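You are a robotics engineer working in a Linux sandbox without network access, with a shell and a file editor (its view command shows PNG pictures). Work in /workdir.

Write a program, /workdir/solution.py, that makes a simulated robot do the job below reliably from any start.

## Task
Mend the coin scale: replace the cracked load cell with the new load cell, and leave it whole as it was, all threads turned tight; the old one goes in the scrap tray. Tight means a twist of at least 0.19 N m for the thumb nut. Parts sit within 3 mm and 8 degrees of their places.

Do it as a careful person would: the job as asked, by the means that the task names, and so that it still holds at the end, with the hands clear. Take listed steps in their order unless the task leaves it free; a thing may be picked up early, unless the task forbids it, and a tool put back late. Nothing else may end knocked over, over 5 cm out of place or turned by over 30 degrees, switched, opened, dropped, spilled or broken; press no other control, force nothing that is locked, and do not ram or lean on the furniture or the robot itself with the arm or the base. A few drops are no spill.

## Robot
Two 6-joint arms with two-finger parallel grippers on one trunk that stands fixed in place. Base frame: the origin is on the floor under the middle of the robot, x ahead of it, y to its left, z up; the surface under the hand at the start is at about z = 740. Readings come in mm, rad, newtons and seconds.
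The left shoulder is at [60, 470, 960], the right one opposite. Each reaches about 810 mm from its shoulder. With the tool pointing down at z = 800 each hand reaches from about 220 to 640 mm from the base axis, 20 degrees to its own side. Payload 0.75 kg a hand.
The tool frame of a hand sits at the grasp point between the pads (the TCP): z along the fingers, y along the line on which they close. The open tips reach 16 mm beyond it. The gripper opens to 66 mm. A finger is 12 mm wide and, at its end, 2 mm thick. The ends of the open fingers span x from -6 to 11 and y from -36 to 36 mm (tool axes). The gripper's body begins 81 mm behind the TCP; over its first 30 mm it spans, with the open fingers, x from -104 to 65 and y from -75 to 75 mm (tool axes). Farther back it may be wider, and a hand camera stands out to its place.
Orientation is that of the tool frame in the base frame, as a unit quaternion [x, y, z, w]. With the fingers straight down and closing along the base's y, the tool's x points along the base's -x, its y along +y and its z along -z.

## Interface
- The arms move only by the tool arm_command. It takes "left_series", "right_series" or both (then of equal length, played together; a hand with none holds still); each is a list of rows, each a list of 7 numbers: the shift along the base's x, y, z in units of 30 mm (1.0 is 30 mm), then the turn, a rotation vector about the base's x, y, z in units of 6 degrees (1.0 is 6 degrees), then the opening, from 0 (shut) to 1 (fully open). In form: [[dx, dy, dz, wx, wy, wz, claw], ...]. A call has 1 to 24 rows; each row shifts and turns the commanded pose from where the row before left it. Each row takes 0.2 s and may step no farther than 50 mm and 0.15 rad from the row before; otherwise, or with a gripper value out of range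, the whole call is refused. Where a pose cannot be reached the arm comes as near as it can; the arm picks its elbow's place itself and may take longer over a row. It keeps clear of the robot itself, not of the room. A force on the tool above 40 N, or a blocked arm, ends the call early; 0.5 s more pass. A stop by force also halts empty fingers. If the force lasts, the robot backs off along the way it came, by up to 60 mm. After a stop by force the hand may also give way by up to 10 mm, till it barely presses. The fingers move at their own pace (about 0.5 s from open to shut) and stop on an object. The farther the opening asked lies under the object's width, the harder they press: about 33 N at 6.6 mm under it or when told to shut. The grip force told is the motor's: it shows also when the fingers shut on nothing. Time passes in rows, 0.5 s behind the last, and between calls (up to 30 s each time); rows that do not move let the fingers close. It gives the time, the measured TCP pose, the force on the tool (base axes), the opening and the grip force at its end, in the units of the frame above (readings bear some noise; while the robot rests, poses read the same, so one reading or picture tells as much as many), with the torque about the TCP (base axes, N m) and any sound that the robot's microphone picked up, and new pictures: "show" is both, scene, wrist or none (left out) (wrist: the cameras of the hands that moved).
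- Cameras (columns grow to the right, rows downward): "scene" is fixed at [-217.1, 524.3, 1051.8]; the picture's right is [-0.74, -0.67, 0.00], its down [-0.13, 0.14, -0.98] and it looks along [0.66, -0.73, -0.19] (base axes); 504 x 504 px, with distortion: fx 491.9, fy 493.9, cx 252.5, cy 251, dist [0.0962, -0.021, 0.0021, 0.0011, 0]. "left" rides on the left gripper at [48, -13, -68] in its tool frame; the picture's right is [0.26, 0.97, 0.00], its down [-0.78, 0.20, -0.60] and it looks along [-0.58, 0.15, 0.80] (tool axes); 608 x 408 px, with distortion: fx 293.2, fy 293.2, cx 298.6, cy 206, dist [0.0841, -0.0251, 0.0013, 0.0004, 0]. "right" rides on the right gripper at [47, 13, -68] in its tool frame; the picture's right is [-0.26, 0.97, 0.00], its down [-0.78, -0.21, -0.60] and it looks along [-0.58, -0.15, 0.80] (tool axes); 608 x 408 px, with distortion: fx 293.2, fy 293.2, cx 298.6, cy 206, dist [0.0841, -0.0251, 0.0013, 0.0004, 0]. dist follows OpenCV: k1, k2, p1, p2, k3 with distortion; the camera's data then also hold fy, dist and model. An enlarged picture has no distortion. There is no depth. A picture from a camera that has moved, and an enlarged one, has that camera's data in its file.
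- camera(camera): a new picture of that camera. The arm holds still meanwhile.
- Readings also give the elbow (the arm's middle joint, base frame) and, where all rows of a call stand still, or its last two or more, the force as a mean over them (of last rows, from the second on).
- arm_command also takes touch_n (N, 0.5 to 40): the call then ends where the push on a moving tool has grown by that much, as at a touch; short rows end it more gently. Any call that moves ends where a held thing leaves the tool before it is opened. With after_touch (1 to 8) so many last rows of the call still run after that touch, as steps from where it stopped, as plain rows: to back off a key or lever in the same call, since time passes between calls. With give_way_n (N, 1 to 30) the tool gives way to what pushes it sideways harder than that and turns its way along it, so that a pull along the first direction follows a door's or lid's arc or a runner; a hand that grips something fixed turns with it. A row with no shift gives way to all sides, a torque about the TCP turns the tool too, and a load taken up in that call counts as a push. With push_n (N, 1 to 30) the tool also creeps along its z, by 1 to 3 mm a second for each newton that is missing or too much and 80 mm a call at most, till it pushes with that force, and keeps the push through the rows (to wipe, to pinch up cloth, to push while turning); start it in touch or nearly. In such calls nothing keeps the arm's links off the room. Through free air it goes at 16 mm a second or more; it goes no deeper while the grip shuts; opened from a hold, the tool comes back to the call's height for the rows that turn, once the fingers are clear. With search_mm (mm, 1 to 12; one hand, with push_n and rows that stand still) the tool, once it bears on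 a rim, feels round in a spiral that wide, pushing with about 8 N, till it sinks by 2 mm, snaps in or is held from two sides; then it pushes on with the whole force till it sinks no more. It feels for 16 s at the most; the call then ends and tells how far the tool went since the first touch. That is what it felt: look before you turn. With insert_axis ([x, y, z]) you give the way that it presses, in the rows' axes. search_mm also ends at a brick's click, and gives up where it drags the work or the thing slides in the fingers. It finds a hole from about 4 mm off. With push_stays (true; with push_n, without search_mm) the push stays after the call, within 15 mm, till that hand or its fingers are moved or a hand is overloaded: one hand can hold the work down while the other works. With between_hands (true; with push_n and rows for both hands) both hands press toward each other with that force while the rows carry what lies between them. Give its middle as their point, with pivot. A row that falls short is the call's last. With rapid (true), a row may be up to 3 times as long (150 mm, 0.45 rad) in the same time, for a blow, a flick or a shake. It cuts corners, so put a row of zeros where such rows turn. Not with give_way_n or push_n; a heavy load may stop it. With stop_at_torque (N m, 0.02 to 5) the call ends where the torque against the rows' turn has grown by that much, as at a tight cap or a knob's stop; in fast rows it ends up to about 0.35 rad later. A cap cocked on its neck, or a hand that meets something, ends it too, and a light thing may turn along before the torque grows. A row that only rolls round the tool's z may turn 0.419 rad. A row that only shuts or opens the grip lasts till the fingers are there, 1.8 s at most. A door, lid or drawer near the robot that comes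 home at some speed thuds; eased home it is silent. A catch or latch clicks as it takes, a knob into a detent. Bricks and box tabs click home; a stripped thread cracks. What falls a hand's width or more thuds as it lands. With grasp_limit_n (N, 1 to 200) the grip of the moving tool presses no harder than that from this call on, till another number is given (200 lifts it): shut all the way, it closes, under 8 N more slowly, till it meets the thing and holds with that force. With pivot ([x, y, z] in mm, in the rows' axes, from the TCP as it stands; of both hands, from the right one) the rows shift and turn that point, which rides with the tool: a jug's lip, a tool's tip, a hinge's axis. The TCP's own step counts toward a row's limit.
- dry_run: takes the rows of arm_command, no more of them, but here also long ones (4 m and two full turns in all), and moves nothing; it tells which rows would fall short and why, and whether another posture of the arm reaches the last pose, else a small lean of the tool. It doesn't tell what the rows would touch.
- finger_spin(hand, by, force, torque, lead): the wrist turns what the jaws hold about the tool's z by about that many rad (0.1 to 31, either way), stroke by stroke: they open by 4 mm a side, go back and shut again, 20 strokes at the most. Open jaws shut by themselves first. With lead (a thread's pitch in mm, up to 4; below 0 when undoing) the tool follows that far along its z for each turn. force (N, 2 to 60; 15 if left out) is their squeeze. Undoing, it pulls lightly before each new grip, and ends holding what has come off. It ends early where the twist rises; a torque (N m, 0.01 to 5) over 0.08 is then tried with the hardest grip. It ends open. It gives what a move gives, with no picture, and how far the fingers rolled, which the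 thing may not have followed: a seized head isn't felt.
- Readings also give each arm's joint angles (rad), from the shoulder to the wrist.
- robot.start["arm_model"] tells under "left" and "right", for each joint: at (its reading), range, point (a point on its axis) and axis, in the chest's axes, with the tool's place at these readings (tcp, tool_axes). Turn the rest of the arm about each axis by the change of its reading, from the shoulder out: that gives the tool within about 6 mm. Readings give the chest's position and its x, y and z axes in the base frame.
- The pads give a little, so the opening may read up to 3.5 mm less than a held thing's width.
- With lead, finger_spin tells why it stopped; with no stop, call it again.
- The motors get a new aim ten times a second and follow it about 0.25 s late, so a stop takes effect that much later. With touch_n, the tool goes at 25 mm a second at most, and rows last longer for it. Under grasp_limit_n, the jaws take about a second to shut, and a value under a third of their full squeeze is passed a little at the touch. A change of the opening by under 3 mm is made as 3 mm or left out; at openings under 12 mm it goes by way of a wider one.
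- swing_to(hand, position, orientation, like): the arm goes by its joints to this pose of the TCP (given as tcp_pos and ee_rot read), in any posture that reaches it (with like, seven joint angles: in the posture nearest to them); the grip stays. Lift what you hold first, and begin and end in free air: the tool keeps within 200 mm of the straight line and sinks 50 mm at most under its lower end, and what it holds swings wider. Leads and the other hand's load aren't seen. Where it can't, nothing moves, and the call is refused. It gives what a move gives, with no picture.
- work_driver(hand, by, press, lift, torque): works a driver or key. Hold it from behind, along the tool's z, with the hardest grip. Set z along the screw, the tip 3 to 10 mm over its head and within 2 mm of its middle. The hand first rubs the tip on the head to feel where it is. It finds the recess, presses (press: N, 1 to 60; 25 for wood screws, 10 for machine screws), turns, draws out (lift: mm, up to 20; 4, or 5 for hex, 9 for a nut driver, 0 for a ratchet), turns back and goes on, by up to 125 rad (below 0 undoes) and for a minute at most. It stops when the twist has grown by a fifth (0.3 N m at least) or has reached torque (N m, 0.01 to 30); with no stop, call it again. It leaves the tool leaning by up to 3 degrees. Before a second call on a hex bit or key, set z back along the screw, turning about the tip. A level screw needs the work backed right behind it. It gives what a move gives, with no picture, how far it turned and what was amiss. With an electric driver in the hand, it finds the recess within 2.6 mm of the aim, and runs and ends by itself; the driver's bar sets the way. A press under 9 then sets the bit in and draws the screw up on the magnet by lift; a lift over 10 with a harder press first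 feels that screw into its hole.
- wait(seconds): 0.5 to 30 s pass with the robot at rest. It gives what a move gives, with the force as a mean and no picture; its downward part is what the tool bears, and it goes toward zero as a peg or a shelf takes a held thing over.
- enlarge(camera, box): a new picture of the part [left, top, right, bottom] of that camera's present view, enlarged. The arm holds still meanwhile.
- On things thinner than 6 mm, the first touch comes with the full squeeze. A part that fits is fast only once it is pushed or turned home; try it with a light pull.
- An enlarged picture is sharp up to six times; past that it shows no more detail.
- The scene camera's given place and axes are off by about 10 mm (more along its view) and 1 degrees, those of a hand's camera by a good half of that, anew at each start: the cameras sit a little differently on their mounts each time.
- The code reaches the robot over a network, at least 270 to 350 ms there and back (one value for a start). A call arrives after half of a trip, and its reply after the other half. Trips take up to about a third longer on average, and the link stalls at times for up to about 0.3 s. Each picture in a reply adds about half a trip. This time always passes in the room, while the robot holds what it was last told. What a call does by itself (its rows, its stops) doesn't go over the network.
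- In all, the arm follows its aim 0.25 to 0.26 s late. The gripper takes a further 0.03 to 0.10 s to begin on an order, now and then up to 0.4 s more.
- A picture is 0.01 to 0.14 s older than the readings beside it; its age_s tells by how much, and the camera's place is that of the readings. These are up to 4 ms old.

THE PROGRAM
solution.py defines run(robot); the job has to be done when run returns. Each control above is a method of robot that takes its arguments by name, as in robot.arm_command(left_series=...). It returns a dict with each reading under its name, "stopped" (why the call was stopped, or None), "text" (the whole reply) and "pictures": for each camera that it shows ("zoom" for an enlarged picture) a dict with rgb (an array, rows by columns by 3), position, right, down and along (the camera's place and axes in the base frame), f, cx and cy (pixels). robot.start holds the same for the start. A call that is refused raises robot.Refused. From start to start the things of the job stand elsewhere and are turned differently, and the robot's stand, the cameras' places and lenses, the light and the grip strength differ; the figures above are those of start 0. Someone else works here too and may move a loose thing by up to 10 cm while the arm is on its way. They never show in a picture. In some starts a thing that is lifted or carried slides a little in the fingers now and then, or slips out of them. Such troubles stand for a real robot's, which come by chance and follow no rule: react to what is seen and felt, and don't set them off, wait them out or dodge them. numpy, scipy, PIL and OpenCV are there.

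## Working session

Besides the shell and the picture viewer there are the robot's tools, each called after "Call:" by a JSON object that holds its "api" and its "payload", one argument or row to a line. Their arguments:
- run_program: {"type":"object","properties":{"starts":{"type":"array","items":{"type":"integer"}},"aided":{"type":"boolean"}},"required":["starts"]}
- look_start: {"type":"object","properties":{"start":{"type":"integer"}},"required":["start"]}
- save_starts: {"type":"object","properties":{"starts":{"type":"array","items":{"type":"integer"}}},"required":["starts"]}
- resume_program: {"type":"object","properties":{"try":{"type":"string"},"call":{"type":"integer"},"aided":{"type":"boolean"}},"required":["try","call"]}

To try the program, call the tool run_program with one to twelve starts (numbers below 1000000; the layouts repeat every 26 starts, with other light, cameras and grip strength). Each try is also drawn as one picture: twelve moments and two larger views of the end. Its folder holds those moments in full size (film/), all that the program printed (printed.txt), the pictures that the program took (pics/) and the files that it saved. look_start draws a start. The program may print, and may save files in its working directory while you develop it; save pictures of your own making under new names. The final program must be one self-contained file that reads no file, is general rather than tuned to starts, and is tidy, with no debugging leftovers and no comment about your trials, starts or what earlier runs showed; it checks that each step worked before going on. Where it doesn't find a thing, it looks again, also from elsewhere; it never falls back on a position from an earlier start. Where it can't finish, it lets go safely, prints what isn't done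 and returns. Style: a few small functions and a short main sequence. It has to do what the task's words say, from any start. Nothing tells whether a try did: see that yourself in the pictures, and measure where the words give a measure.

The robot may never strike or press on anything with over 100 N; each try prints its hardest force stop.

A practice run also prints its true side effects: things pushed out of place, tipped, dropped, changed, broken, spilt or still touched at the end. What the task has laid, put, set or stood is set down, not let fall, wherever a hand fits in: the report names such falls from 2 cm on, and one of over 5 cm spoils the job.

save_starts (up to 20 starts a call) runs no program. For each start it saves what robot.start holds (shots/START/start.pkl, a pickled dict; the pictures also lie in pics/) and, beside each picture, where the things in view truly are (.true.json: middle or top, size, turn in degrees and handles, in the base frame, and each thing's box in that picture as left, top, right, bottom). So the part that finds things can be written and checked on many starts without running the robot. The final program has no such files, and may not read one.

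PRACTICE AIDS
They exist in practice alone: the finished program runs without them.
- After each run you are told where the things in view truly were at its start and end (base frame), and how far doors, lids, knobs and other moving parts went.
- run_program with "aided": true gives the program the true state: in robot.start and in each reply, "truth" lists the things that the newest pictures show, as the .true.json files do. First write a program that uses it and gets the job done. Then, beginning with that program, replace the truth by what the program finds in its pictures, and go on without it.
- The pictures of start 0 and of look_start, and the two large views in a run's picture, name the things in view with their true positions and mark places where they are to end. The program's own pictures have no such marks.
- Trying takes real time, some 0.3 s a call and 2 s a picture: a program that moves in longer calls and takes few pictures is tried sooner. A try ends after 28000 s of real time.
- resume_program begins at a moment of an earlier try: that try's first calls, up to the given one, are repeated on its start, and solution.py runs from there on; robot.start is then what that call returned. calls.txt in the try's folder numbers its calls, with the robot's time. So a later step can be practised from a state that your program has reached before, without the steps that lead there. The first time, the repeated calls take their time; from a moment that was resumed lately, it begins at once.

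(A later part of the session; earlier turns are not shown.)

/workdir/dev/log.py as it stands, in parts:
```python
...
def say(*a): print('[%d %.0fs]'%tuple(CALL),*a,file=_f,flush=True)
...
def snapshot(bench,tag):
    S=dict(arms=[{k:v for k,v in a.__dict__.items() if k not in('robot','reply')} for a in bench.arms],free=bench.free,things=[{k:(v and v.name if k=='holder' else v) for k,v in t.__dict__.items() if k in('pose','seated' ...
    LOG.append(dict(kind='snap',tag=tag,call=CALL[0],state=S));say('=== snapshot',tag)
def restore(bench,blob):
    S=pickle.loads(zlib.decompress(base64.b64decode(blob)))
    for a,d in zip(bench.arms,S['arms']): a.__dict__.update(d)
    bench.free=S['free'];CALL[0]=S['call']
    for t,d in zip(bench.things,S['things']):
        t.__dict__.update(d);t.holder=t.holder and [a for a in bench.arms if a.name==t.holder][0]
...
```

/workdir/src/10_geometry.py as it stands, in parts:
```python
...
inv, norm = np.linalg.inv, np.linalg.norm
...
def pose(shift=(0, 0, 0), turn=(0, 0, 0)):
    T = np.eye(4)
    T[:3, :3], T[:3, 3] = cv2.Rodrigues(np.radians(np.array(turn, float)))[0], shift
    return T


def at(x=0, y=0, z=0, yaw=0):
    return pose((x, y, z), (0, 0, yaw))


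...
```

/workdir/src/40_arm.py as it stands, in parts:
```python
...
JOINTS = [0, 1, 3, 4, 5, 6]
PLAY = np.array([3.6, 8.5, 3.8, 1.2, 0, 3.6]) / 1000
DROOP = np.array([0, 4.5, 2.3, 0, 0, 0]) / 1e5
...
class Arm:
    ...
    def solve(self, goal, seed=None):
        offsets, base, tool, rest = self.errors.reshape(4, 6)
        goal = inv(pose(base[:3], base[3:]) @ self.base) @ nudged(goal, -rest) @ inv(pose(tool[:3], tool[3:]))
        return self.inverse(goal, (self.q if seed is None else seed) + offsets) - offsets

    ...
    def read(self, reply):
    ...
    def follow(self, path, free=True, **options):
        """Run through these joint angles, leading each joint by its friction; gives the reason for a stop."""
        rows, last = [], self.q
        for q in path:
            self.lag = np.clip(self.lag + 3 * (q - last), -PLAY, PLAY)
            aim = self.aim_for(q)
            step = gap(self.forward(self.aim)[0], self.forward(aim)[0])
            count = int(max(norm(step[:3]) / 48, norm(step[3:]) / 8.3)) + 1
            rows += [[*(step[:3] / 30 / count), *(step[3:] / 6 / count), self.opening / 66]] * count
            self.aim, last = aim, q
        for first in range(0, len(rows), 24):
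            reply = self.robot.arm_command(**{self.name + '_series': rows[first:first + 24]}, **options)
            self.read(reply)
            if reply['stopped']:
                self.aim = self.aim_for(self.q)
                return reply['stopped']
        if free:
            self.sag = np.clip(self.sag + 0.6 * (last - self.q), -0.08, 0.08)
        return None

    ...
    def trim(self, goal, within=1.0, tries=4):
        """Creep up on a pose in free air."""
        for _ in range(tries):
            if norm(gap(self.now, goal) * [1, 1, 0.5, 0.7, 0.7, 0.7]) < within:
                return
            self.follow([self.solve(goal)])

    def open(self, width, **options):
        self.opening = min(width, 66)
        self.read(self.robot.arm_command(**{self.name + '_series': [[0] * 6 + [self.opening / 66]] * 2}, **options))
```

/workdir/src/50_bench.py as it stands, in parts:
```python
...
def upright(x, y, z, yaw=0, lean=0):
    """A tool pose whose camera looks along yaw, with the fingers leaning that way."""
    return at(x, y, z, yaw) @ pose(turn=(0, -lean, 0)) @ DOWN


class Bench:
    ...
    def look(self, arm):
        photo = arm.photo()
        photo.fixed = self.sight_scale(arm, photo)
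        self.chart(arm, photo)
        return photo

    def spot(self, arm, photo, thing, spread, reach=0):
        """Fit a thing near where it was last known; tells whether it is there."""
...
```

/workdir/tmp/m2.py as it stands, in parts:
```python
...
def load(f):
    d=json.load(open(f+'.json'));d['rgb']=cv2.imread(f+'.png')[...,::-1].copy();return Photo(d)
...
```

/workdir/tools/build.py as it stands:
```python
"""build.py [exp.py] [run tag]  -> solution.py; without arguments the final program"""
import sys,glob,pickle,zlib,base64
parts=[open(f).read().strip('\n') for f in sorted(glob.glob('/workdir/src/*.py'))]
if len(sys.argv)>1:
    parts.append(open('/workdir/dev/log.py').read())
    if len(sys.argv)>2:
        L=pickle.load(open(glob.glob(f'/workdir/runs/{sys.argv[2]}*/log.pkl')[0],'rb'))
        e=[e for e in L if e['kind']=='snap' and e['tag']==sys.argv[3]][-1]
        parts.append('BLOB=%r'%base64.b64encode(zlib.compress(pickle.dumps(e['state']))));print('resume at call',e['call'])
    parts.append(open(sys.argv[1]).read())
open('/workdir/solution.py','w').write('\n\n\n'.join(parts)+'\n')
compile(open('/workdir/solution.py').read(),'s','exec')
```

View /workdir/start0/pics/000_scene.png

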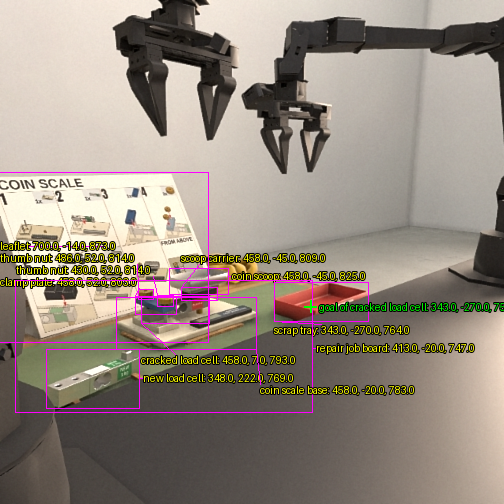

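```bash
cd /workdir; RAW=1 N=2 K=1.3 python3 tools/show.py 016 79 83 86 88; sed -n '/snapshot carrier/,$p' runs/016_start13/log.txt | cut -c1-260
```

```text
[77 160s] === snapshot carrier
[78 165s] move left 15 to [-27.47  72.08 103.17] err [-0.37 -0.99 -0.33 -0.   -0.07 -0.  ] dq [ 2.4  1.  -0.6 -0.9 -1.4  2.7] F [ 5.4 -4.6 -1.8] M [ 0.    0.06 -0.06] w 39.2  
[79 165s]   scale left share 0.78 miss [ 0.22  0.19  0.08  0.03 -0.12  0.01] sd [0.14 0.14 0.15 0.08 0.08 0.07] 
[80 167s] move left 2 to [-28.01  71.99  93.41] err [ 1.36 -0.56  4.99 -0.65 -0.41  0.28] dq [ -2.5 -11.2   1.8   4.4  -3.5   0.3] F [0.7 0.  1.5] M [ 0.07  0.   -0.02] w 39.2  
[81 168s] move left 1 to [-28.   72.   93.4] err [ 1.35  0.93  1.81 -0.1  -0.27  0.38] dq [-2.5 -4.4  1.1 -2.  -1.4  5. ] F [-1.   2.2  0.7] M [ 0.01 -0.06  0.02] w 39.2  
[82 169s] move left 1 to [-28.01  72.    93.4 ] err [ 0.14  0.61  0.12 -0.   -0.05 -0.24] dq [-0.9 -1.6  2.3 -0.6 -1.5 -4.8] F [-1.9  2.9  0.4] M [ 0.02 -0.04  0.04] w 39.2  
[83 169s]   scale left share 0.76 miss [-0.66 -0.41 -0.78  0.08  0.18 -0.12] sd [0.14 0.13 0.14 0.08 0.08 0.07] 
[84 171s] move left 2 to [-27.96  72.01  79.06] err [-0.39 -1.    0.84  0.1   0.19 -0.09] dq [ 1.7  1.9 -6.8  1.1  8.5 -0.4] F [ 0.5 -0.2  1.3] M [ 0.08  0.06 -0.05] w 39.2  
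[85 173s] open left 0 -> 24.1 33.3 F [0.4 0.4 4.2] M [ 0.06 -0.1   0.02] at [-28.05  71.51  79.5 ]
[85 173s] === snapshot nut
[86 173s]   scale left share 0.78 miss [ 0.52  0.44  0.4  -0.08 -0.13 -0.03] sd [0.15 0.15 0.15 0.1  0.11 0.07] 
[87 241s] finger_spin {'hand': 'left', 'by': -12, 'force': 25, 'lead': -1, 'torque': 0.6} -> fingers rolled: -8.046 | strokes: 7
[87 241s] [-27.96  72.84  86.93] 38.5
[88 241s]   scale left share 0.70 miss [ 0.64  0.27 -0.78  0.3   0.19 -0.07] sd [0.14 0.15 0.16 0.12 0.14 0.1 ] 
[88 241s] cpu 18.628782198
```

View /workdir/tmp/a.png

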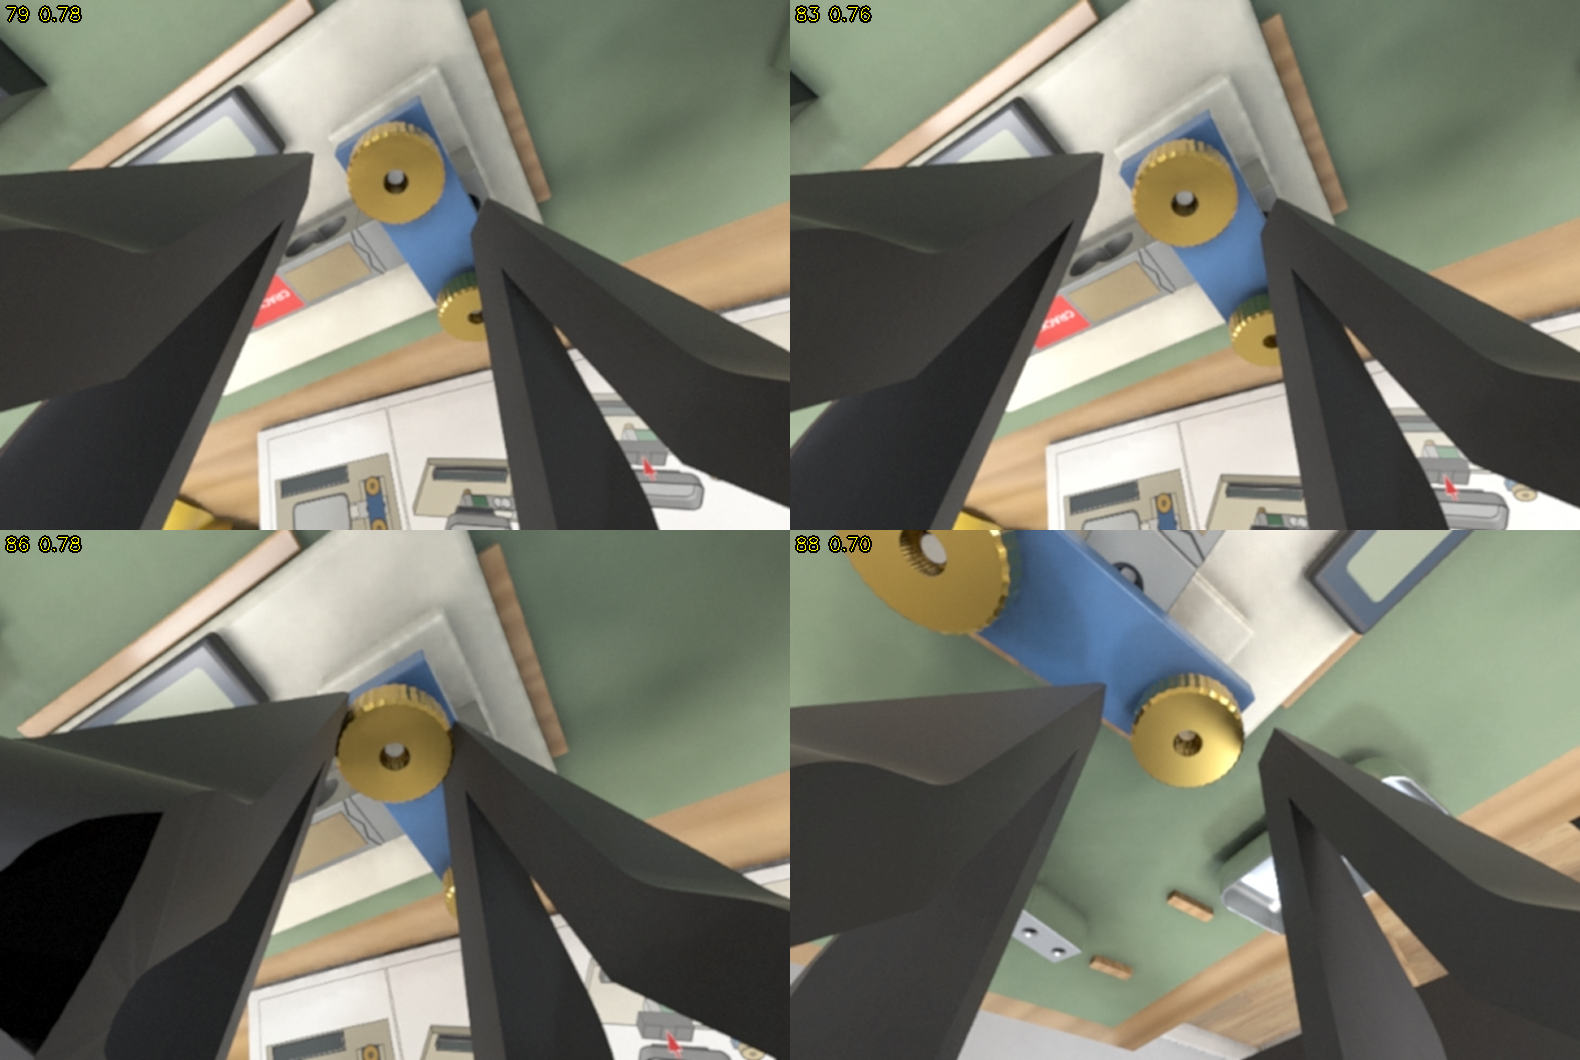

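```bash
cd /workdir; python3 - <<'E'
import pickle
s=pickle.load(open('shots/0/start.pkl','rb'))
print(s['arm_model']['left']['range']);print(s['arm_model']['right']['range'])
E
python3 - <<'E'
import re
p='/workdir/src/40_arm.py';s=open(p).read()
s=s.replace("PLAY = np.array([3.6, 8.5, 3.8, 1.2, 0, 3.6]) / 1000","PLAY = np.array([3.6, 12, 5, 1.2, 0, 3.6]) / 1000")
s=s.replace("""            count = int(max(norm(step[:3]) / 48, norm(step[3:]) / 8.3)) + 1
""","""            count = int(max(norm(step[:3]) / 48, norm(step[3:]) / (25 if options.get('rapid') else 8.3))) + 1
""")
open(p,'w').write(s)
E
cat > exp/e8.py <<'E'
@harness
def run(robot):
    bench=Bench(robot);restore(bench,BLOB);a=bench.arms[0];a.read(robot.start)
    nut=bench.nuts[0];nut.pose=at(-28,72,59);nut.holder=None;nut.seated=False
    say('q',a.q)
    def T(yaw): return at(-28,72,nut.pose[2,3]+20)@upright(0,0,0,yaw)
    def stroke(y0,y1,step,**o):
        n=int(abs(y1-y0)/step)+1;path=[];q=a.q
        for y in np.linspace(y0,y1,n+1)[1:]:
            q=a.solve(T(y),q);path.append(q)
        return a.follow(path,**o)
    for k in range(6):
        stroke(-45+3*k,-42+3*k,8,free=False)
    stroke(-27,45,8,free=False)
    total=90
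    for k in range(15):
        a.open(36)
        stroke(45,-135,22,rapid=True)
        ph=bench.look(a);bench.spot(a,ph,nut,(0.3,0.3,4,0.5,0.5,0.1));say('TURNS',total/360,'z',nut.pose[:3,3])
        snapshot(bench,'t%d'%k)
        if abs(nut.pose[2,3]-64)>9: break
        nut.pose=at(-28,72,nut.pose[2,3])
        a.trim(T(-135),1.0,2)
        a.open(0)
        stroke(-135,45,22,rapid=True,free=False);total+=180
E
python3 tools/build.py exp/e8.py 016 nut
```

```text
[[-3.05433, 3.05433], [-1.81514, 1.22173], [0.0, 0.0], [0.03491, 3.10669], [-3.05433, 3.05433], [-1.8326, 2.19911], [-3.05433, 3.05433]]
[[-3.05433, 3.05433], [-1.81514, 1.22173], [0.0, 0.0], [0.03491, 3.10669], [-3.05433, 3.05433], [-1.8326, 2.19911], [-3.05433, 3.05433]]
resume at call 85
```

Call:
{"api": "resume_program", "payload": {
  "try": "016_start13",
  "call": 85
}}

```text
start 13: the program ran to its end; ended at 336 s after 100 calls; force stops 0; side effects: ls nut0 is still touched; picture: runs/017_start13/film.png
truly, at the start (base frame, mm): new load cell middle [433.0, 312.0, 765.0], turned -21.0 degrees; clamp plate middle [458.0, 152.0, 803.0], turned -90.0 degrees; scoop carrier middle [458.0, 55.0, 809.0], turned -90.0 degrees; coin scoop middle [458.0, 55.0, 825.0], turned -90.0 degrees; thumb nut middle [430.0, 152.0, 814.0], turned -90.0 degrees; thumb nut middle [486.0, 152.0, 814.0], turned -90.0 degrees; cracked load cell middle [458.0, 107.0, 793.0], turned -90.0 degrees; scrap top [343.0, -170.0, 753.0], turned -90.0 degrees; scrap tray middle [343.0, -170.0, 764.0], turned -90.0 degrees; repair job board middle [413.0, 80.0, 747.0], turned -90.0 degrees; coin scale base middle [458.0, 80.0, 783.0], turned -90.0 degrees; leaflet middle [709.0, 136.0, 873.0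], turned -97.0 degrees
truly, at the end (base frame, mm): new load cell middle [432.0, 313.0, 765.0], turned -21.0 degrees; clamp plate middle [456.0, 153.0, 804.0], turned -89.0 degrees; scoop carrier middle [342.0, 12.0, 759.0], turned -90.0 degrees; coin scoop middle [315.0, 184.0, 762.0], turned -91.0 degrees; thumb nut middle [428.0, 153.0, 820.0], turned -179.0 degrees; thumb nut middle [484.0, 154.0, 814.0], turned -90.0 degrees; cracked load cell middle [456.0, 108.0, 793.0], turned -90.0 degrees; scrap top [343.0, -169.0, 753.0], turned -90.0 degrees; coin scale base middle [457.0, 81.0, 783.0], turned -90.0 degrees; repair job board middle [412.0, 81.0, 747.0], turned -90.0 degrees; leaflet middle [709.0, 136.0, 873.0], turned -97.0 degrees; scrap tray middle [343.0, -169.0, 764.0], turned -90.0 degrees
```

```bash
cd /workdir; ls runs; cut -c1-230 runs/017_start13/log.txt | grep -v '  scale' | head -130
```

```text
002_start1
004_start0
005_start13
006_start13
007_start39
008_start39
009_start39
010_start39
011_start0
011_start3
011_start6
012_start13
013_start13
014_start13
015_start13
016_start13
017_start13
[85 0s] q [ 0.71  0.62  1.44  0.01  1.07 -0.13]
[86 174s] move left 1 to [-27.96  72.01  79.05] err [ 0.05 -0.38  0.61  0.2   0.16 -1.08] dq [  0.9   2.5  -6.9  -0.9   8.8 -17.6] F [ 2.1 -0.6  5.5] M [ 0.    0.04 -0.4 ] w 24.1  
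[87 175s] move left 1 to [-27.95  72.02  79.07] err [-0.02 -0.36  0.66  0.05  0.1  -0.99] dq [  0.4   0.7  -3.8   0.6   5.  -17.3] F [ 2.3 -1.4  3.3] M [-0.06  0.11 -0.45] w 24.1  
[88 176s] move left 1 to [-27.96  72.02  79.06] err [ 0.02 -0.23  0.73  0.05  0.1  -0.9 ] dq [  0.1   0.5  -3.6   0.7   5.1 -16. ] F [ 4.2 -2.3  0.8] M [ 0.    0.1  -0.42] w 24.1  
[89 177s] move left 1 to [-27.96  72.01  79.05] err [ 0.06 -0.2   0.89  0.16  0.07 -0.99] dq [  0.7   0.7  -4.7  -1.4   6.8 -16. ] F [ 4.5 -3.7  0.1] M [-0.07  0.06 -0.41] w 24.1  
[90 178s] move left 1 to [-27.96  72.01  79.05] err [-0.02 -0.08  0.94 -0.16 -0.19 -0.62] dq [  0.1  -4.    3.8   0.1  -4.1 -10.8] F [ 4.5 -3.2  0.8] M [ 0.15  0.01 -0.27] w 24.1  
[91 179s] move left 1 to [-27.98  72.01  79.04] err [ 0.01 -0.05  0.99 -0.15 -0.19 -0.89] dq [  0.1  -4.    3.7  -0.   -3.9 -15.5] F [-1.5  0.8  0.4] M [ 0.24  0.02 -0.27] w 24.1  
[92 182s] move left 10 to [-27.81  72.07  79.28] err [-0.26  0.14  1.04 -0.14 -0.04 -0.2 ] dq [-0.4 -3.9  3.2  1.6 -1.4 -4.7] F [-5.6  5.   5.7] M [ 0.07  0.09 -0.07] w 24.1  
[93 184s] open left 36 -> 36.3 0.0 F [-2.5  2.4  1.4] M [ 0.12  0.03 -0.03] at [-28.7   72.    76.72]
[94 186s] move left 9 to [-27.99  72.    79.01] err [-0.89  0.4  -2.27  0.15 -0.35  0.45] dq [  3.   -0.8  10.2  -6.8 -12.3  14.1] F [-1.1  0.2  0.8] M [ 0.   -0.03  0.07] w 36.3 {'rapid': True} 
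[95 186s]   spot thumb nut  True share 0.72 n 114 moved [ 0.06  0.28  0.5   0.32  0.22 -0.  ] at [-27.94  72.28  59.5    0.32   0.22  -0.  ]
[95 186s] TURNS 0.25 z [-27.94  72.28  59.5 ]
[95 186s] === snapshot t0
[96 188s] move left 1 to [-28.01  71.99  79.52] err [-1.26  1.33 -2.72  0.31  0.16 -0.49] dq [ 0.5  2.4  6.  -2.6 -2.7 -6.7] F [-4.   2.9  0.1] M [-0.03 -0.07 -0.05] w 36.3  
[97 189s] move left 1 to [-28.    72.    79.51] err [-0.87 -0.17 -1.51  0.06  0.18  0.04] dq [ 0.9  2.7  0.8  1.5 -0.5  0.8] F [-1.8  1.3 -1. ] M [ 0.02 -0.05 -0.02] w 36.3  
[98 190s] open left 0 -> 24.4 33.2 F [-3.4  3.2 -0.5] M [-0.17 -0.06 -0.01] at [-28.47  71.42  78.5 ]
[99 193s] move left 9 to [-28.16  71.82  79.92] err [ 0.49  0.74 -0.72 -0.28  0.32 -0.46] dq [ -4.8   1.4   0.1   8.4  -0.6 -16.8] F [ 2.1 -1.1 -0.7] M [-0.02 -0.01 -0.07] w 24.4 {'rapid': True} 
[100 194s] open left 36 -> 36.3 0.1 F [ 2.1 -0.7 -2.3] M [-0.04  0.06 -0.01] at [-27.37  71.96  79.4 ]
[101 197s] move left 9 to [-28.   72.   79.5] err [ 1.9  -0.25  3.3  -0.07 -0.4   0.71] dq [-0.6 -4.2 -4.8 -4.1  2.9 13.5] F [-4.8  2.9  0.2] M [-0.05 -0.02  0.03] w 36.3 {'rapid': True} 
[102 197s]   spot thumb nut  True share 0.70 n 114 moved [ 0.15  0.18  0.48  0.28 -0.19  0.  ] at [-27.85  72.18  59.98   0.28  -0.19   0.  ]
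[102 197s] TURNS 0.75 z [-27.85  72.18  59.98]
[102 197s] === snapshot t1
[103 199s] move left 1 to [-28.    72.    79.98] err [ 1.1   0.31  0.72 -0.08 -0.17 -0.16] dq [-1.6 -1.1 -0.7 -1.  -1.3 -3.9] F [-0.1 -0.1  1.9] M [-0.04 -0.05  0.01] w 36.3  
[104 200s] move left 1 to [-28.    72.    79.98] err [-1.2  -0.29 -0.85  0.2   0.06 -0.3 ] dq [ 2.9  1.1  1.2 -2.3  0.8 -1.3] F [-0.8  0.4  0.5] M [-0.06 -0.05 -0.08] w 36.3  
[105 201s] open left 0 -> 24.4 33.1 F [ 3.2 -1.7  6.3] M [ 0.15  0.19 -0.01] at [-28.81  71.31  79.03]
[106 204s] move left 9 to [-28.11  71.89  80.13] err [ 0.52  0.78 -0.38 -0.33  0.42 -0.77] dq [ -5.7   1.3  -1.   10.6   1.4 -24.1] F [ 3.5 -1.2  2.4] M [-0.03 -0.02 -0.07] w 24.1 {'rapid': True} 
[107 205s] open left 36 -> 36.3 0.0 F [ 3.1 -2.4 -0.7] M [0.07 0.03 0.  ] at [-27.71  71.56  79.65]
[108 208s] move left 9 to [-28.    72.    79.98] err [ 0.79  0.2   1.88 -0.18 -0.04  0.42] dq [-2.2 -3.2 -1.2  2.3  1.8  4.1] F [-4.6  3.3  0.4] M [-0.06  0.    0.04] w 36.3 {'rapid': True} 
[109 208s]   spot thumb nut  True share 0.70 n 114 moved [ 0.12  0.24  0.6   0.39  0.07 -0.  ] at [-27.88  72.24  60.58   0.39   0.07  -0.  ]
[109 208s] TURNS 1.25 z [-27.88  72.24  60.58]
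[109 208s] === snapshot t2
[110 210s] move left 1 to [-28.    72.    80.58] err [ 1.78 -0.37  1.04 -0.35 -0.15 -0.22] dq [-3.  -0.6 -2.9  3.3 -2.6 -8.5] F [0.1 0.2 1.7] M [ 0.01 -0.06 -0.06] w 36.3  
[111 211s] move left 1 to [-28.01  72.    80.58] err [-0.43  0.63 -1.14 -0.18  0.04 -0.22] dq [-1.6 -1.4  6.8  3.1 -7.1 -6.9] F [ 0.7 -1.3  1.4] M [ 0.03  0.07 -0.06] w 36.3  
[112 212s] open left 0 -> 24.1 33.1 F [0.6 0.  1.3] M [-0.19  0.02 -0.07] at [-28.34  72.12  79.25]
[113 215s] move left 9 to [-28.25  71.83  80.76] err [-0.32  0.16 -0.92  0.03  0.39 -0.71] dq [ -1.5   3.8  -3.5   4.7   5.2 -16.2] F [ 2.3 -0.7  4.4] M [ 0.11  0.06 -0.11] w 24.1 {'rapid': True} 
[114 217s] open left 36 -> 36.3 0.0 F [ 2.  -2.2  0.3] M [ 0.06  0.   -0.08] at [-28.87  71.3   79.83]
[115 219s] move left 9 to [-28.    72.    80.58] err [-0.68  0.57  0.36  0.14  0.1   0.61] dq [ 0.3 -1.5  1.3 -0.8  3.1 11.3] F [-2.2  2.3  0.8] M [0.04 0.07 0.04] w 36.3 {'rapid': True} 
[116 219s]   spot thumb nut  True share 0.71 n 114 moved [ 0.1   0.26  0.44  0.39  0.05 -0.  ] at [-27.9   72.26  61.02   0.39   0.05  -0.  ]
[116 219s] TURNS 1.75 z [-27.9   72.26  61.02]
[116 219s] === snapshot t3
[117 221s] open left 0 -> 24.1 32.5 F [-3.8  2.3  0.2] M [ 0.07 -0.05  0.05] at [-27.88  72.16  81.  ]
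[118 224s] move left 9 to [-28.42  72.09  81.04] err [-0.37 -0.3   0.37 -0.1   0.52 -1.14] dq [ -2.    2.6  -6.2   8.3   9.3 -25.8] F [ 3.6 -2.4  2.7] M [ 0.16  0.08 -0.13] w 24.1 {'rapid': True} 
[119 225s] open left 36 -> 36.3 0.1 F [ 3.2 -3.  -0.3] M [ 0.06  0.01 -0.1 ] at [-28.3   70.78  81.41]
[120 228s] move left 9 to [-28.    72.    81.02] err [ 0.   -0.35  1.7  -0.02 -0.08  0.13] dq [ 0.9 -2.8 -1.3 -0.8  2.8  3.4] F [-3.   1.6  0.6] M [ 0.02 -0.04  0.02] w 36.3 {'rapid': True} 
[121 228s]   spot thumb nut  True share 0.69 n 114 moved [ 0.09  0.21  0.47  0.26  0.13 -0.  ] at [-27.91  72.21  61.49   0.26   0.13  -0.  ]
[121 228s] TURNS 2.25 z [-27.91  72.21  61.49]
[121 228s] === snapshot t4
[122 230s] open left 0 -> 24.1 32.6 F [-2.9  3.7  3.2] M [-0.09  0.09  0.07] at [-27.78  71.78  82.5 ]
[123 233s] move left 9 to [-28.38  72.06  81.59] err [-0.23 -0.36  1.49 -0.25  0.29 -0.78] dq [ -1.9  -1.7  -2.6   7.7   5.1 -19.2] F [ 3.2 -1.   3.4] M [ 0.26  0.2  -0.07] w 24.1 {'rapid': True} 
[124 234s] open left 36 -> 36.3 0.0 F [ 2.4 -2.7 -1. ] M [0.09 0.01 0.04] at [-27.92  70.49  82.97]
[125 237s] move left 9 to [-28.    72.    81.49] err [ 0.12 -1.08 -0.89  0.02 -0.17 -0.2 ] dq [ 2.4  2.7 -1.6 -2.5 -3.   0.2] F [-3.7  3.2  1.1] M [ 0.   -0.03  0.05] w 36.3 {'rapid': True} 
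[126 237s]   spot thumb nut  True share 0.71 n 114 moved [0.08 0.28 0.55 0.48 0.3  0.  ] at [-27.92  72.28  62.04   0.48   0.3    0.  ]
[126 237s] TURNS 2.75 z [-27.92  72.28  62.04]
[126 237s] === snapshot t5
[127 239s] move left 1 to [-28.01  72.    82.04] err [-0.13 -1.15 -1.75 -0.07  0.03 -0.8 ] dq [  1.4   4.6  -1.9   1.3  -3.1 -13.2] F [ 3.6 -3.1 -0.9] M [-0.01 -0.07 -0.05] w 36.3  
[128 240s] move left 1 to [-28.01  72.    82.05] err [-0.52  0.36 -1.93  0.37  0.19  0.03] dq [ 1.2  5.3 -2.4 -3.   3.8  3.2] F [ 3.2 -4.5 -1.4] M [-0.07  0.01 -0.01] w 36.3  
[129 242s] open left 0 -> 24.1 32.8 F [ 5.1 -5.1 -0.2] M [ 0.11 -0.01 -0.05] at [-28.24  72.16  80.21]
[130 244s] move left 9 to [-28.17  71.98  82.3 ] err [-0.5   0.18 -1.25 -0.25  0.52 -0.93] dq [ -3.4   2.9  -0.6  10.5   1.6 -24.7] F [ 6.9 -4.9  0.1] M [ 0.07 -0.03 -0.1 ] w 24.1 {'rapid': True} 
[131 246s] open left 36 -> 36.3 0.1 F [ 5.4 -4.1 -0.9] M [ 0.03 -0.07 -0.12] at [-29.18  71.76  81.15]
[132 248s] move left 9 to [-28.    72.    82.04] err [ 0.89 -0.36  0.7  -0.23 -0.13  0.37] dq [-1.3 -1.  -0.8  1.8 -2.6  4.2] F [ 2.4 -1.  -0.9] M [0.08 0.01 0.05] w 36.3 {'rapid': True} 
[133 248s]   spot thumb nut  True share 0.70 n 114 moved [ 0.13  0.3   0.59  0.37  0.09 -0.  ] at [-27.87  72.3   62.63   0.37   0.09  -0.  ]
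[133 248s] TURNS 3.25 z [-27.87  72.3   62.63]
[133 248s] === snapshot t6
[134 250s] move left 1 to [-28.    72.    82.63] err [ 0.01 -0.09 -0.52 -0.02 -0.23 -0.22] dq [ 1.1 -0.9  3.6 -2.8 -5.9 -1.4] F [ 3.1 -3.4 -0.6] M [ 0.02  0.03 -0.02] w 36.3  
[135 252s] open left 0 -> 24.1 32.9 F [ 1.9 -2.1 -0.4] M [ 0.06 -0.05 -0.02] at [-28.69  71.72  82.22]
[136 254s] move left 9 to [-28.08  72.02  82.66] err [-0.26  0.32 -0.03 -0.24  0.35 -0.72] dq [ -3.1  -0.1   0.2   8.2   1.6 -19.6] F [ 7.3 -6.  -0.6] M [ 0.24  0.14 -0.09] w 24.1 {'rapid': True} 
[137 256s] open left 36 -> 36.3 0.1 F [-0.1 -1.2 -1.5] M [ 0.02 -0.11 -0.07] at [-30.02  73.27  82.85]
[138 258s] move left 9 to [-28.    72.    82.63] err [-0.64  0.47  2.32  0.05  0.11  0.36] dq [-0.  -4.9  0.2  0.6  6.7  5.9] F [-4.3  3.9  0.7] M [-0.03 -0.02  0.06] w 36.3 {'rapid': True} 
[139 258s]   spot thumb nut  True share 0.72 n 114 moved [ 0.02  0.18  0.25  0.31  0.29 -0.  ] at [-27.98  72.18  62.88   0.31   0.29  -0.  ]
[139 258s] TURNS 3.75 z [-27.98  72.18  62.88]
[139 258s] === snapshot t7
[140 260s] move left 1 to [-28.01  72.01  82.88] err [-1.04  0.15 -1.67  0.22  0.19 -0.59] dq [ 1.4  3.1  0.6 -0.8  1.4 -8.4] F [ 0.2 -0.7  2.6] M [ 0.04  0.   -0.02] w 36.3  
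[141 261s] move left 1 to [-28.01  72.01  82.88] err [-1.26 -0.03 -2.07  0.18  0.3   0.04] dq [1.3 4.2 0.1 1.2 1.7 1.5] F [ 1.2 -0.7  0.1] M [ 0.07  0.   -0.04] w 36.3  
[142 263s] open left 0 -> 24.1 32.5 F [ 0.8 -0.8 -0.4] M [ 0.05 -0.01 -0.06] at [-28.77  71.37  80.8 ]
[143 265s] move left 9 to [-28.16  72.29  82.83] err [-0.07  0.28 -1.5  -0.18  0.57 -0.57] dq [ -4.    5.   -3.5  10.2   3.9 -18.7] F [ 3.2 -2.6 -2.5] M [-0.18 -0.28 -0.07] w 24.1 {'rapid': True} 
[144 266s] open left 36 -> 36.3 0.0 F [ 5.5 -5.4 -2.4] M [0.03 0.11 0.04] at [-27.83  72.07  82.02]
[145 269s] move left 9 to [-28.    72.    82.88] err [ 1.91 -0.63  2.95 -0.24 -0.37  0.51] dq [-1.1 -3.8 -4.2 -1.3  0.3  8.4] F [-2.2  1.7  0.5] M [ 0.01 -0.04  0.04] w 36.3 {'rapid': True} 
[146 269s]   spot thumb nut  True share 0.73 n 114 moved [ 0.16  0.25  0.73  0.34  0.23 -0.  ] at [-27.84  72.25  63.61   0.34   0.23  -0.  ]
[146 269s] TURNS 4.25 z [-27.84  72.25  63.61]
[146 269s] === snapshot t8
[147 271s] move left 1 to [-28.    72.    83.61] err [ 0.81  0.15  0.5  -0.29  0.02 -0.14] dq [-3.  -1.1  0.1  4.5 -2.  -7.6] F [ 0.9 -0.4  0.7] M [-0.03 -0.03  0.04] w 36.3  
[148 272s] open left 0 -> 24.1 33.0 F [ 2.4 -1.1  2.3] M [ 0.04 -0.02  0.04] at [-27.69  72.46  84.03]
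[149 275s] move left 9 to [-28.16  72.09  83.8 ] err [-0.8  -0.43  0.82 -0.23  0.55 -0.75] dq [ -2.1   0.5  -3.9  10.6   8.  -20.2] F [ 1.4 -0.8  1.1] M [ 0.05 -0.02 -0.09] w 24.1 {'rapid': True} 
[150 277s] open left 36 -> 36.3 0.1 F [ 2.1 -1.   0.6] M [0.1  0.01 0.  ] at [-29.26  71.37  84.62]
[151 280s] move left 9 to [-28.    72.    83.61] err [ 0.25 -0.25  0.31 -0.01 -0.02  0.11] dq [ 0.1  0.3 -1.7 -0.1  1.   2. ] F [-2.5  2.7  0. ] M [0.01 0.04 0.07] w 36.3 {'rapid': True} 
[152 280s]   spot thumb nut  True share 0.72 n 114 moved [ 0.14  0.27  0.48  0.34  0.18 -0.  ] at [-27.86  72.27  64.09   0.34   0.18  -0.  ]
[152 280s] TURNS 4.75 z [-27.86  72.27  64.09]
[152 280s] === snapshot t9
[153 281s] move left 1 to [-28.04  72.02  84.1 ] err [-0.08  0.01 -2.39  0.09 -0.17 -0.  ] dq [ 1.4  3.   3.5 -3.6 -7.7  3.1] F [ 4.7 -4.2 -1.4] M [-0.01 -0.07 -0.01] w 36.3  
[154 282s] move left 1 to [-28.06  72.03  84.1 ] err [-1.41 -0.36 -2.27  0.15  0.35 -0.62] dq [  1.6   5.   -0.5   2.3   1.8 -10.2] F [ 2.6 -1.4 -3.4] M [0.08 0.04 0.03] w 36.3  
[155 284s] open left 0 -> 24.1 33.1 F [ 1.7 -1.6 -1.6] M [-0.15 -0.05  0.  ] at [-28.5   70.57  82.51]
[156 286s] move left 9 to [-29.22  72.55  84.13] err [ 1.94  0.89 -1.23 -0.22  0.4  -0.51] dq [ -7.1   6.3  -6.9   8.4   3.3 -20. ] F [ 4.2 -2.  -0.1] M [-0.19 -0.35 -0.08] w 24.1 {'rapid': True} 
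[157 288s] open left 36 -> 36.3 0.1 F [ 3.7 -3.5 -2.4] M [ 0.07  0.01 -0.08] at [-29.17  73.76  83.81]
[158 291s] move left 9 to [-28.    72.    84.09] err [ 1.1  -0.97  3.61 -0.41 -0.32  0.36] dq [-0.6 -6.7 -1.3  1.9 -1.   4.7] F [0.2 0.4 1. ] M [0.05 0.04 0.  ] w 36.3 {'rapid': True} 
[159 291s]   spot thumb nut  True share 0.73 n 114 moved [0.1  0.25 0.55 0.57 0.28 0.  ] at [-27.9   72.25  64.64   0.57   0.28   0.  ]
[159 291s] TURNS 5.25 z [-27.9   72.25  64.64]
[159 291s] === snapshot t10
[160 292s] move left 1 to [-28.01  72.02  84.65] err [-0.01  0.5  -0.13  0.1  -0.01 -0.37] dq [-0.2 -0.1  0.8 -1.7  0.5 -5.8] F [ 1.3 -1.2  0.7] M [0.03 0.01 0.  ] w 36.3  
[161 294s] open left 0 -> 24.1 33.1 F [ 3.3 -1.8  2.5] M [ 0.07  0.04 -0.02] at [-27.63  72.32  83.82]
[162 296s] move left 9 to [-28.29  72.63  84.82] err [-1.13 -1.13 -0.42 -0.21  0.51 -0.73] dq [ -0.3   2.9  -3.7   9.9   5.  -17.6] F [ 3.8 -4.   1.3] M [ 0.09  0.   -0.1 ] w 24.1 {'rapid': True} 
[163 298s] open left 36 -> 36.3 0.1 F [ 3.7 -3.4 -0.6] M [ 0.11  0.04 -0.05] at [-30.32  72.21  83.51]
[164 300s] move left 9 to [-28.    72.    84.64] err [-0.    0.48  1.77  0.09  0.    0.44] dq [-0.2 -3.2 -0.9 -1.3  5.1  8. ] F [-3.7  4.3  0.9] M [-0.09 -0.03  0.08] w 36.3 {'rapid': True} 
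[165 300s]   spot thumb nut  True share 0.72 n 114 moved [ 0.09  0.21  0.35  0.44  0.12 -0.  ] at [-27.91  72.21  64.99   0.44   0.12  -0.  ]
[165 300s] TURNS 5.75 z [-27.91  72.21  64.99]
[165 300s] === snapshot t11
[166 303s] open left 0 -> 24.1 33.1 F [-3.7  3.5  1.6] M [-0.08 -0.16  0.04] at [-27.87  71.81  86.3 ]
[167 305s] move left 9 to [-28.34  72.38  85.  ] err [ 0.12 -0.37  1.48 -0.43  0.34 -0.86] dq [ -3.5  -1.6  -2.6  10.8   3.8 -23.7] F [ 3.7 -2.7  4.6] M [ 0.16  0.09 -0.09] w 24.1 {'rapid': True} 
[168 307s] open left 36 -> 36.3 0.0 F [ 2.6 -1.9 -0.4] M [ 0.03 -0.01 -0.05] at [-29.53  72.41  84.68]
[169 310s] move left 9 to [-28.    72.    84.99] err [-1.13  0.88 -2.67  0.38  0.23  0.28] dq [ 1.1  4.5  1.9 -2.5  1.1  7.2] F [-4.6  4.5  1.6] M [-0.04 -0.02  0.04] w 36.3 {'rapid': True} 
[170 310s]   spot thumb nut  True share 0.72 n 114 moved [ 0.42  0.05  0.19  0.28  0.11 -0.  ] at [-27.58  72.05  65.18   0.28   0.11  -0.  ]
[170 310s] TURNS 6.25 z [-27.58  72.05  65.18]
[170 310s] === snapshot t12
[171 311s] move left 1 to [-28.01  72.01  85.18] err [ 0.19 -0.16 -2.42  0.1   0.13 -0.37] dq [-0.1  6.4 -2.6  0.1 -1.  -6.6] F [ 4.7 -3.7 -2.5] M [-0.05 -0.03 -0.03] w 36.3  
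[172 312s] move left 1 to [-28.01  72.01  85.17] err [ 0.1   0.16 -1.02  0.11  0.13 -0.41] dq [-0.4  3.3 -2.2  0.1  1.7 -7.6] F [ 4.3 -5.5 -2.7] M [-0.04 -0.03  0.  ] w 36.3  
[173 314s] open left 0 -> 24.1 32.5 F [ 2.6 -2.1 -0.1] M [-0.11 -0.05 -0.02] at [-28.53  71.4   85.54]
[174 316s] move left 9 to [-28.45  72.47  84.96] err [ 0.08  0.39 -0.07 -0.43  0.3  -0.24] dq [ -4.5  -1.2   2.3  10.4  -2.3 -13.6] F [ 6.4 -5.4 -0.4] M [ 0.    0.03 -0.02] w 24.1 {'rapid': True} 
[175 318s] open left 36 -> 36.3 0.1 F [ 4.5 -3.6 -1.6] M [-0.02 -0.08 -0.04] at [-28.88  72.37  84.9 ]
[176 320s] move left 9 to [-28.    72.    85.18] err [ 1.51 -0.94  3.21 -0.62 -0.38  0.68] dq [-2.1 -7.2  1.   4.1 -6.   7.9] F [-1.8  2.1  1.5] M [-0.03 -0.01  0.05] w 36.3 {'rapid': True} 
[177 320s]   spot thumb nut  True share 0.71 n 114 moved [-0.07  0.42  0.13  0.35  0.01  0.  ] at [-28.07  72.42  65.31   0.35   0.01   0.  ]
[177 320s] TURNS 6.75 z [-28.07  72.42  65.31]
[177 320s] === snapshot t13
[178 322s] move left 1 to [-28.    72.01  85.32] err [-0.43  0.07 -0.35 -0.07  0.15 -0.23] dq [-0.6  0.2  1.   3.   0.  -6. ] F [0.3 0.4 1. ] M [-0.07 -0.03  0.07] w 36.3  
[179 324s] open left 0 -> 24.1 32.7 F [ 2.3 -2.   4.8] M [0.05 0.06 0.07] at [-28.54  72.08  84.67]
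[180 326s] move left 9 to [-28.04  72.3   85.44] err [-0.72 -0.6  -0.64  0.07  0.44 -0.84] dq [  0.2   4.6  -6.    4.8   8.  -16.8] F [ 5.9 -3.   2.9] M [ 0.13 -0.03 -0.09] w 24.1 {'rapid': True} 
[181 328s] open left 36 -> 36.3 0.0 F [ 2.8 -2.1 -0.2] M [ 0.   -0.04 -0.08] at [-29.86  72.3   83.81]
[182 330s] move left 9 to [-28.    72.    85.31] err [-0.25  0.7   0.7   0.25 -0.05  0.09] dq [ 0.8 -1.8  0.6 -4.3  3.3  4.5] F [-3.9  4.6  1.3] M [-0.01  0.02  0.05] w 36.3 {'rapid': True} 
[183 330s]   spot thumb nut  True share 0.72 n 114 moved [-0.09 -0.04  0.06  0.33  0.04 -0.  ] at [-28.09  71.96  65.37   0.33   0.04  -0.  ]
[183 330s] TURNS 7.25 z [-28.09  71.96  65.37]
[183 330s] === snapshot t14
[184 333s] open left 0 -> 24.1 32.9 F [-3.4  3.1 -0.6] M [ 0.01 -0.07  0.01] at [-27.69  70.85  86.14]
```

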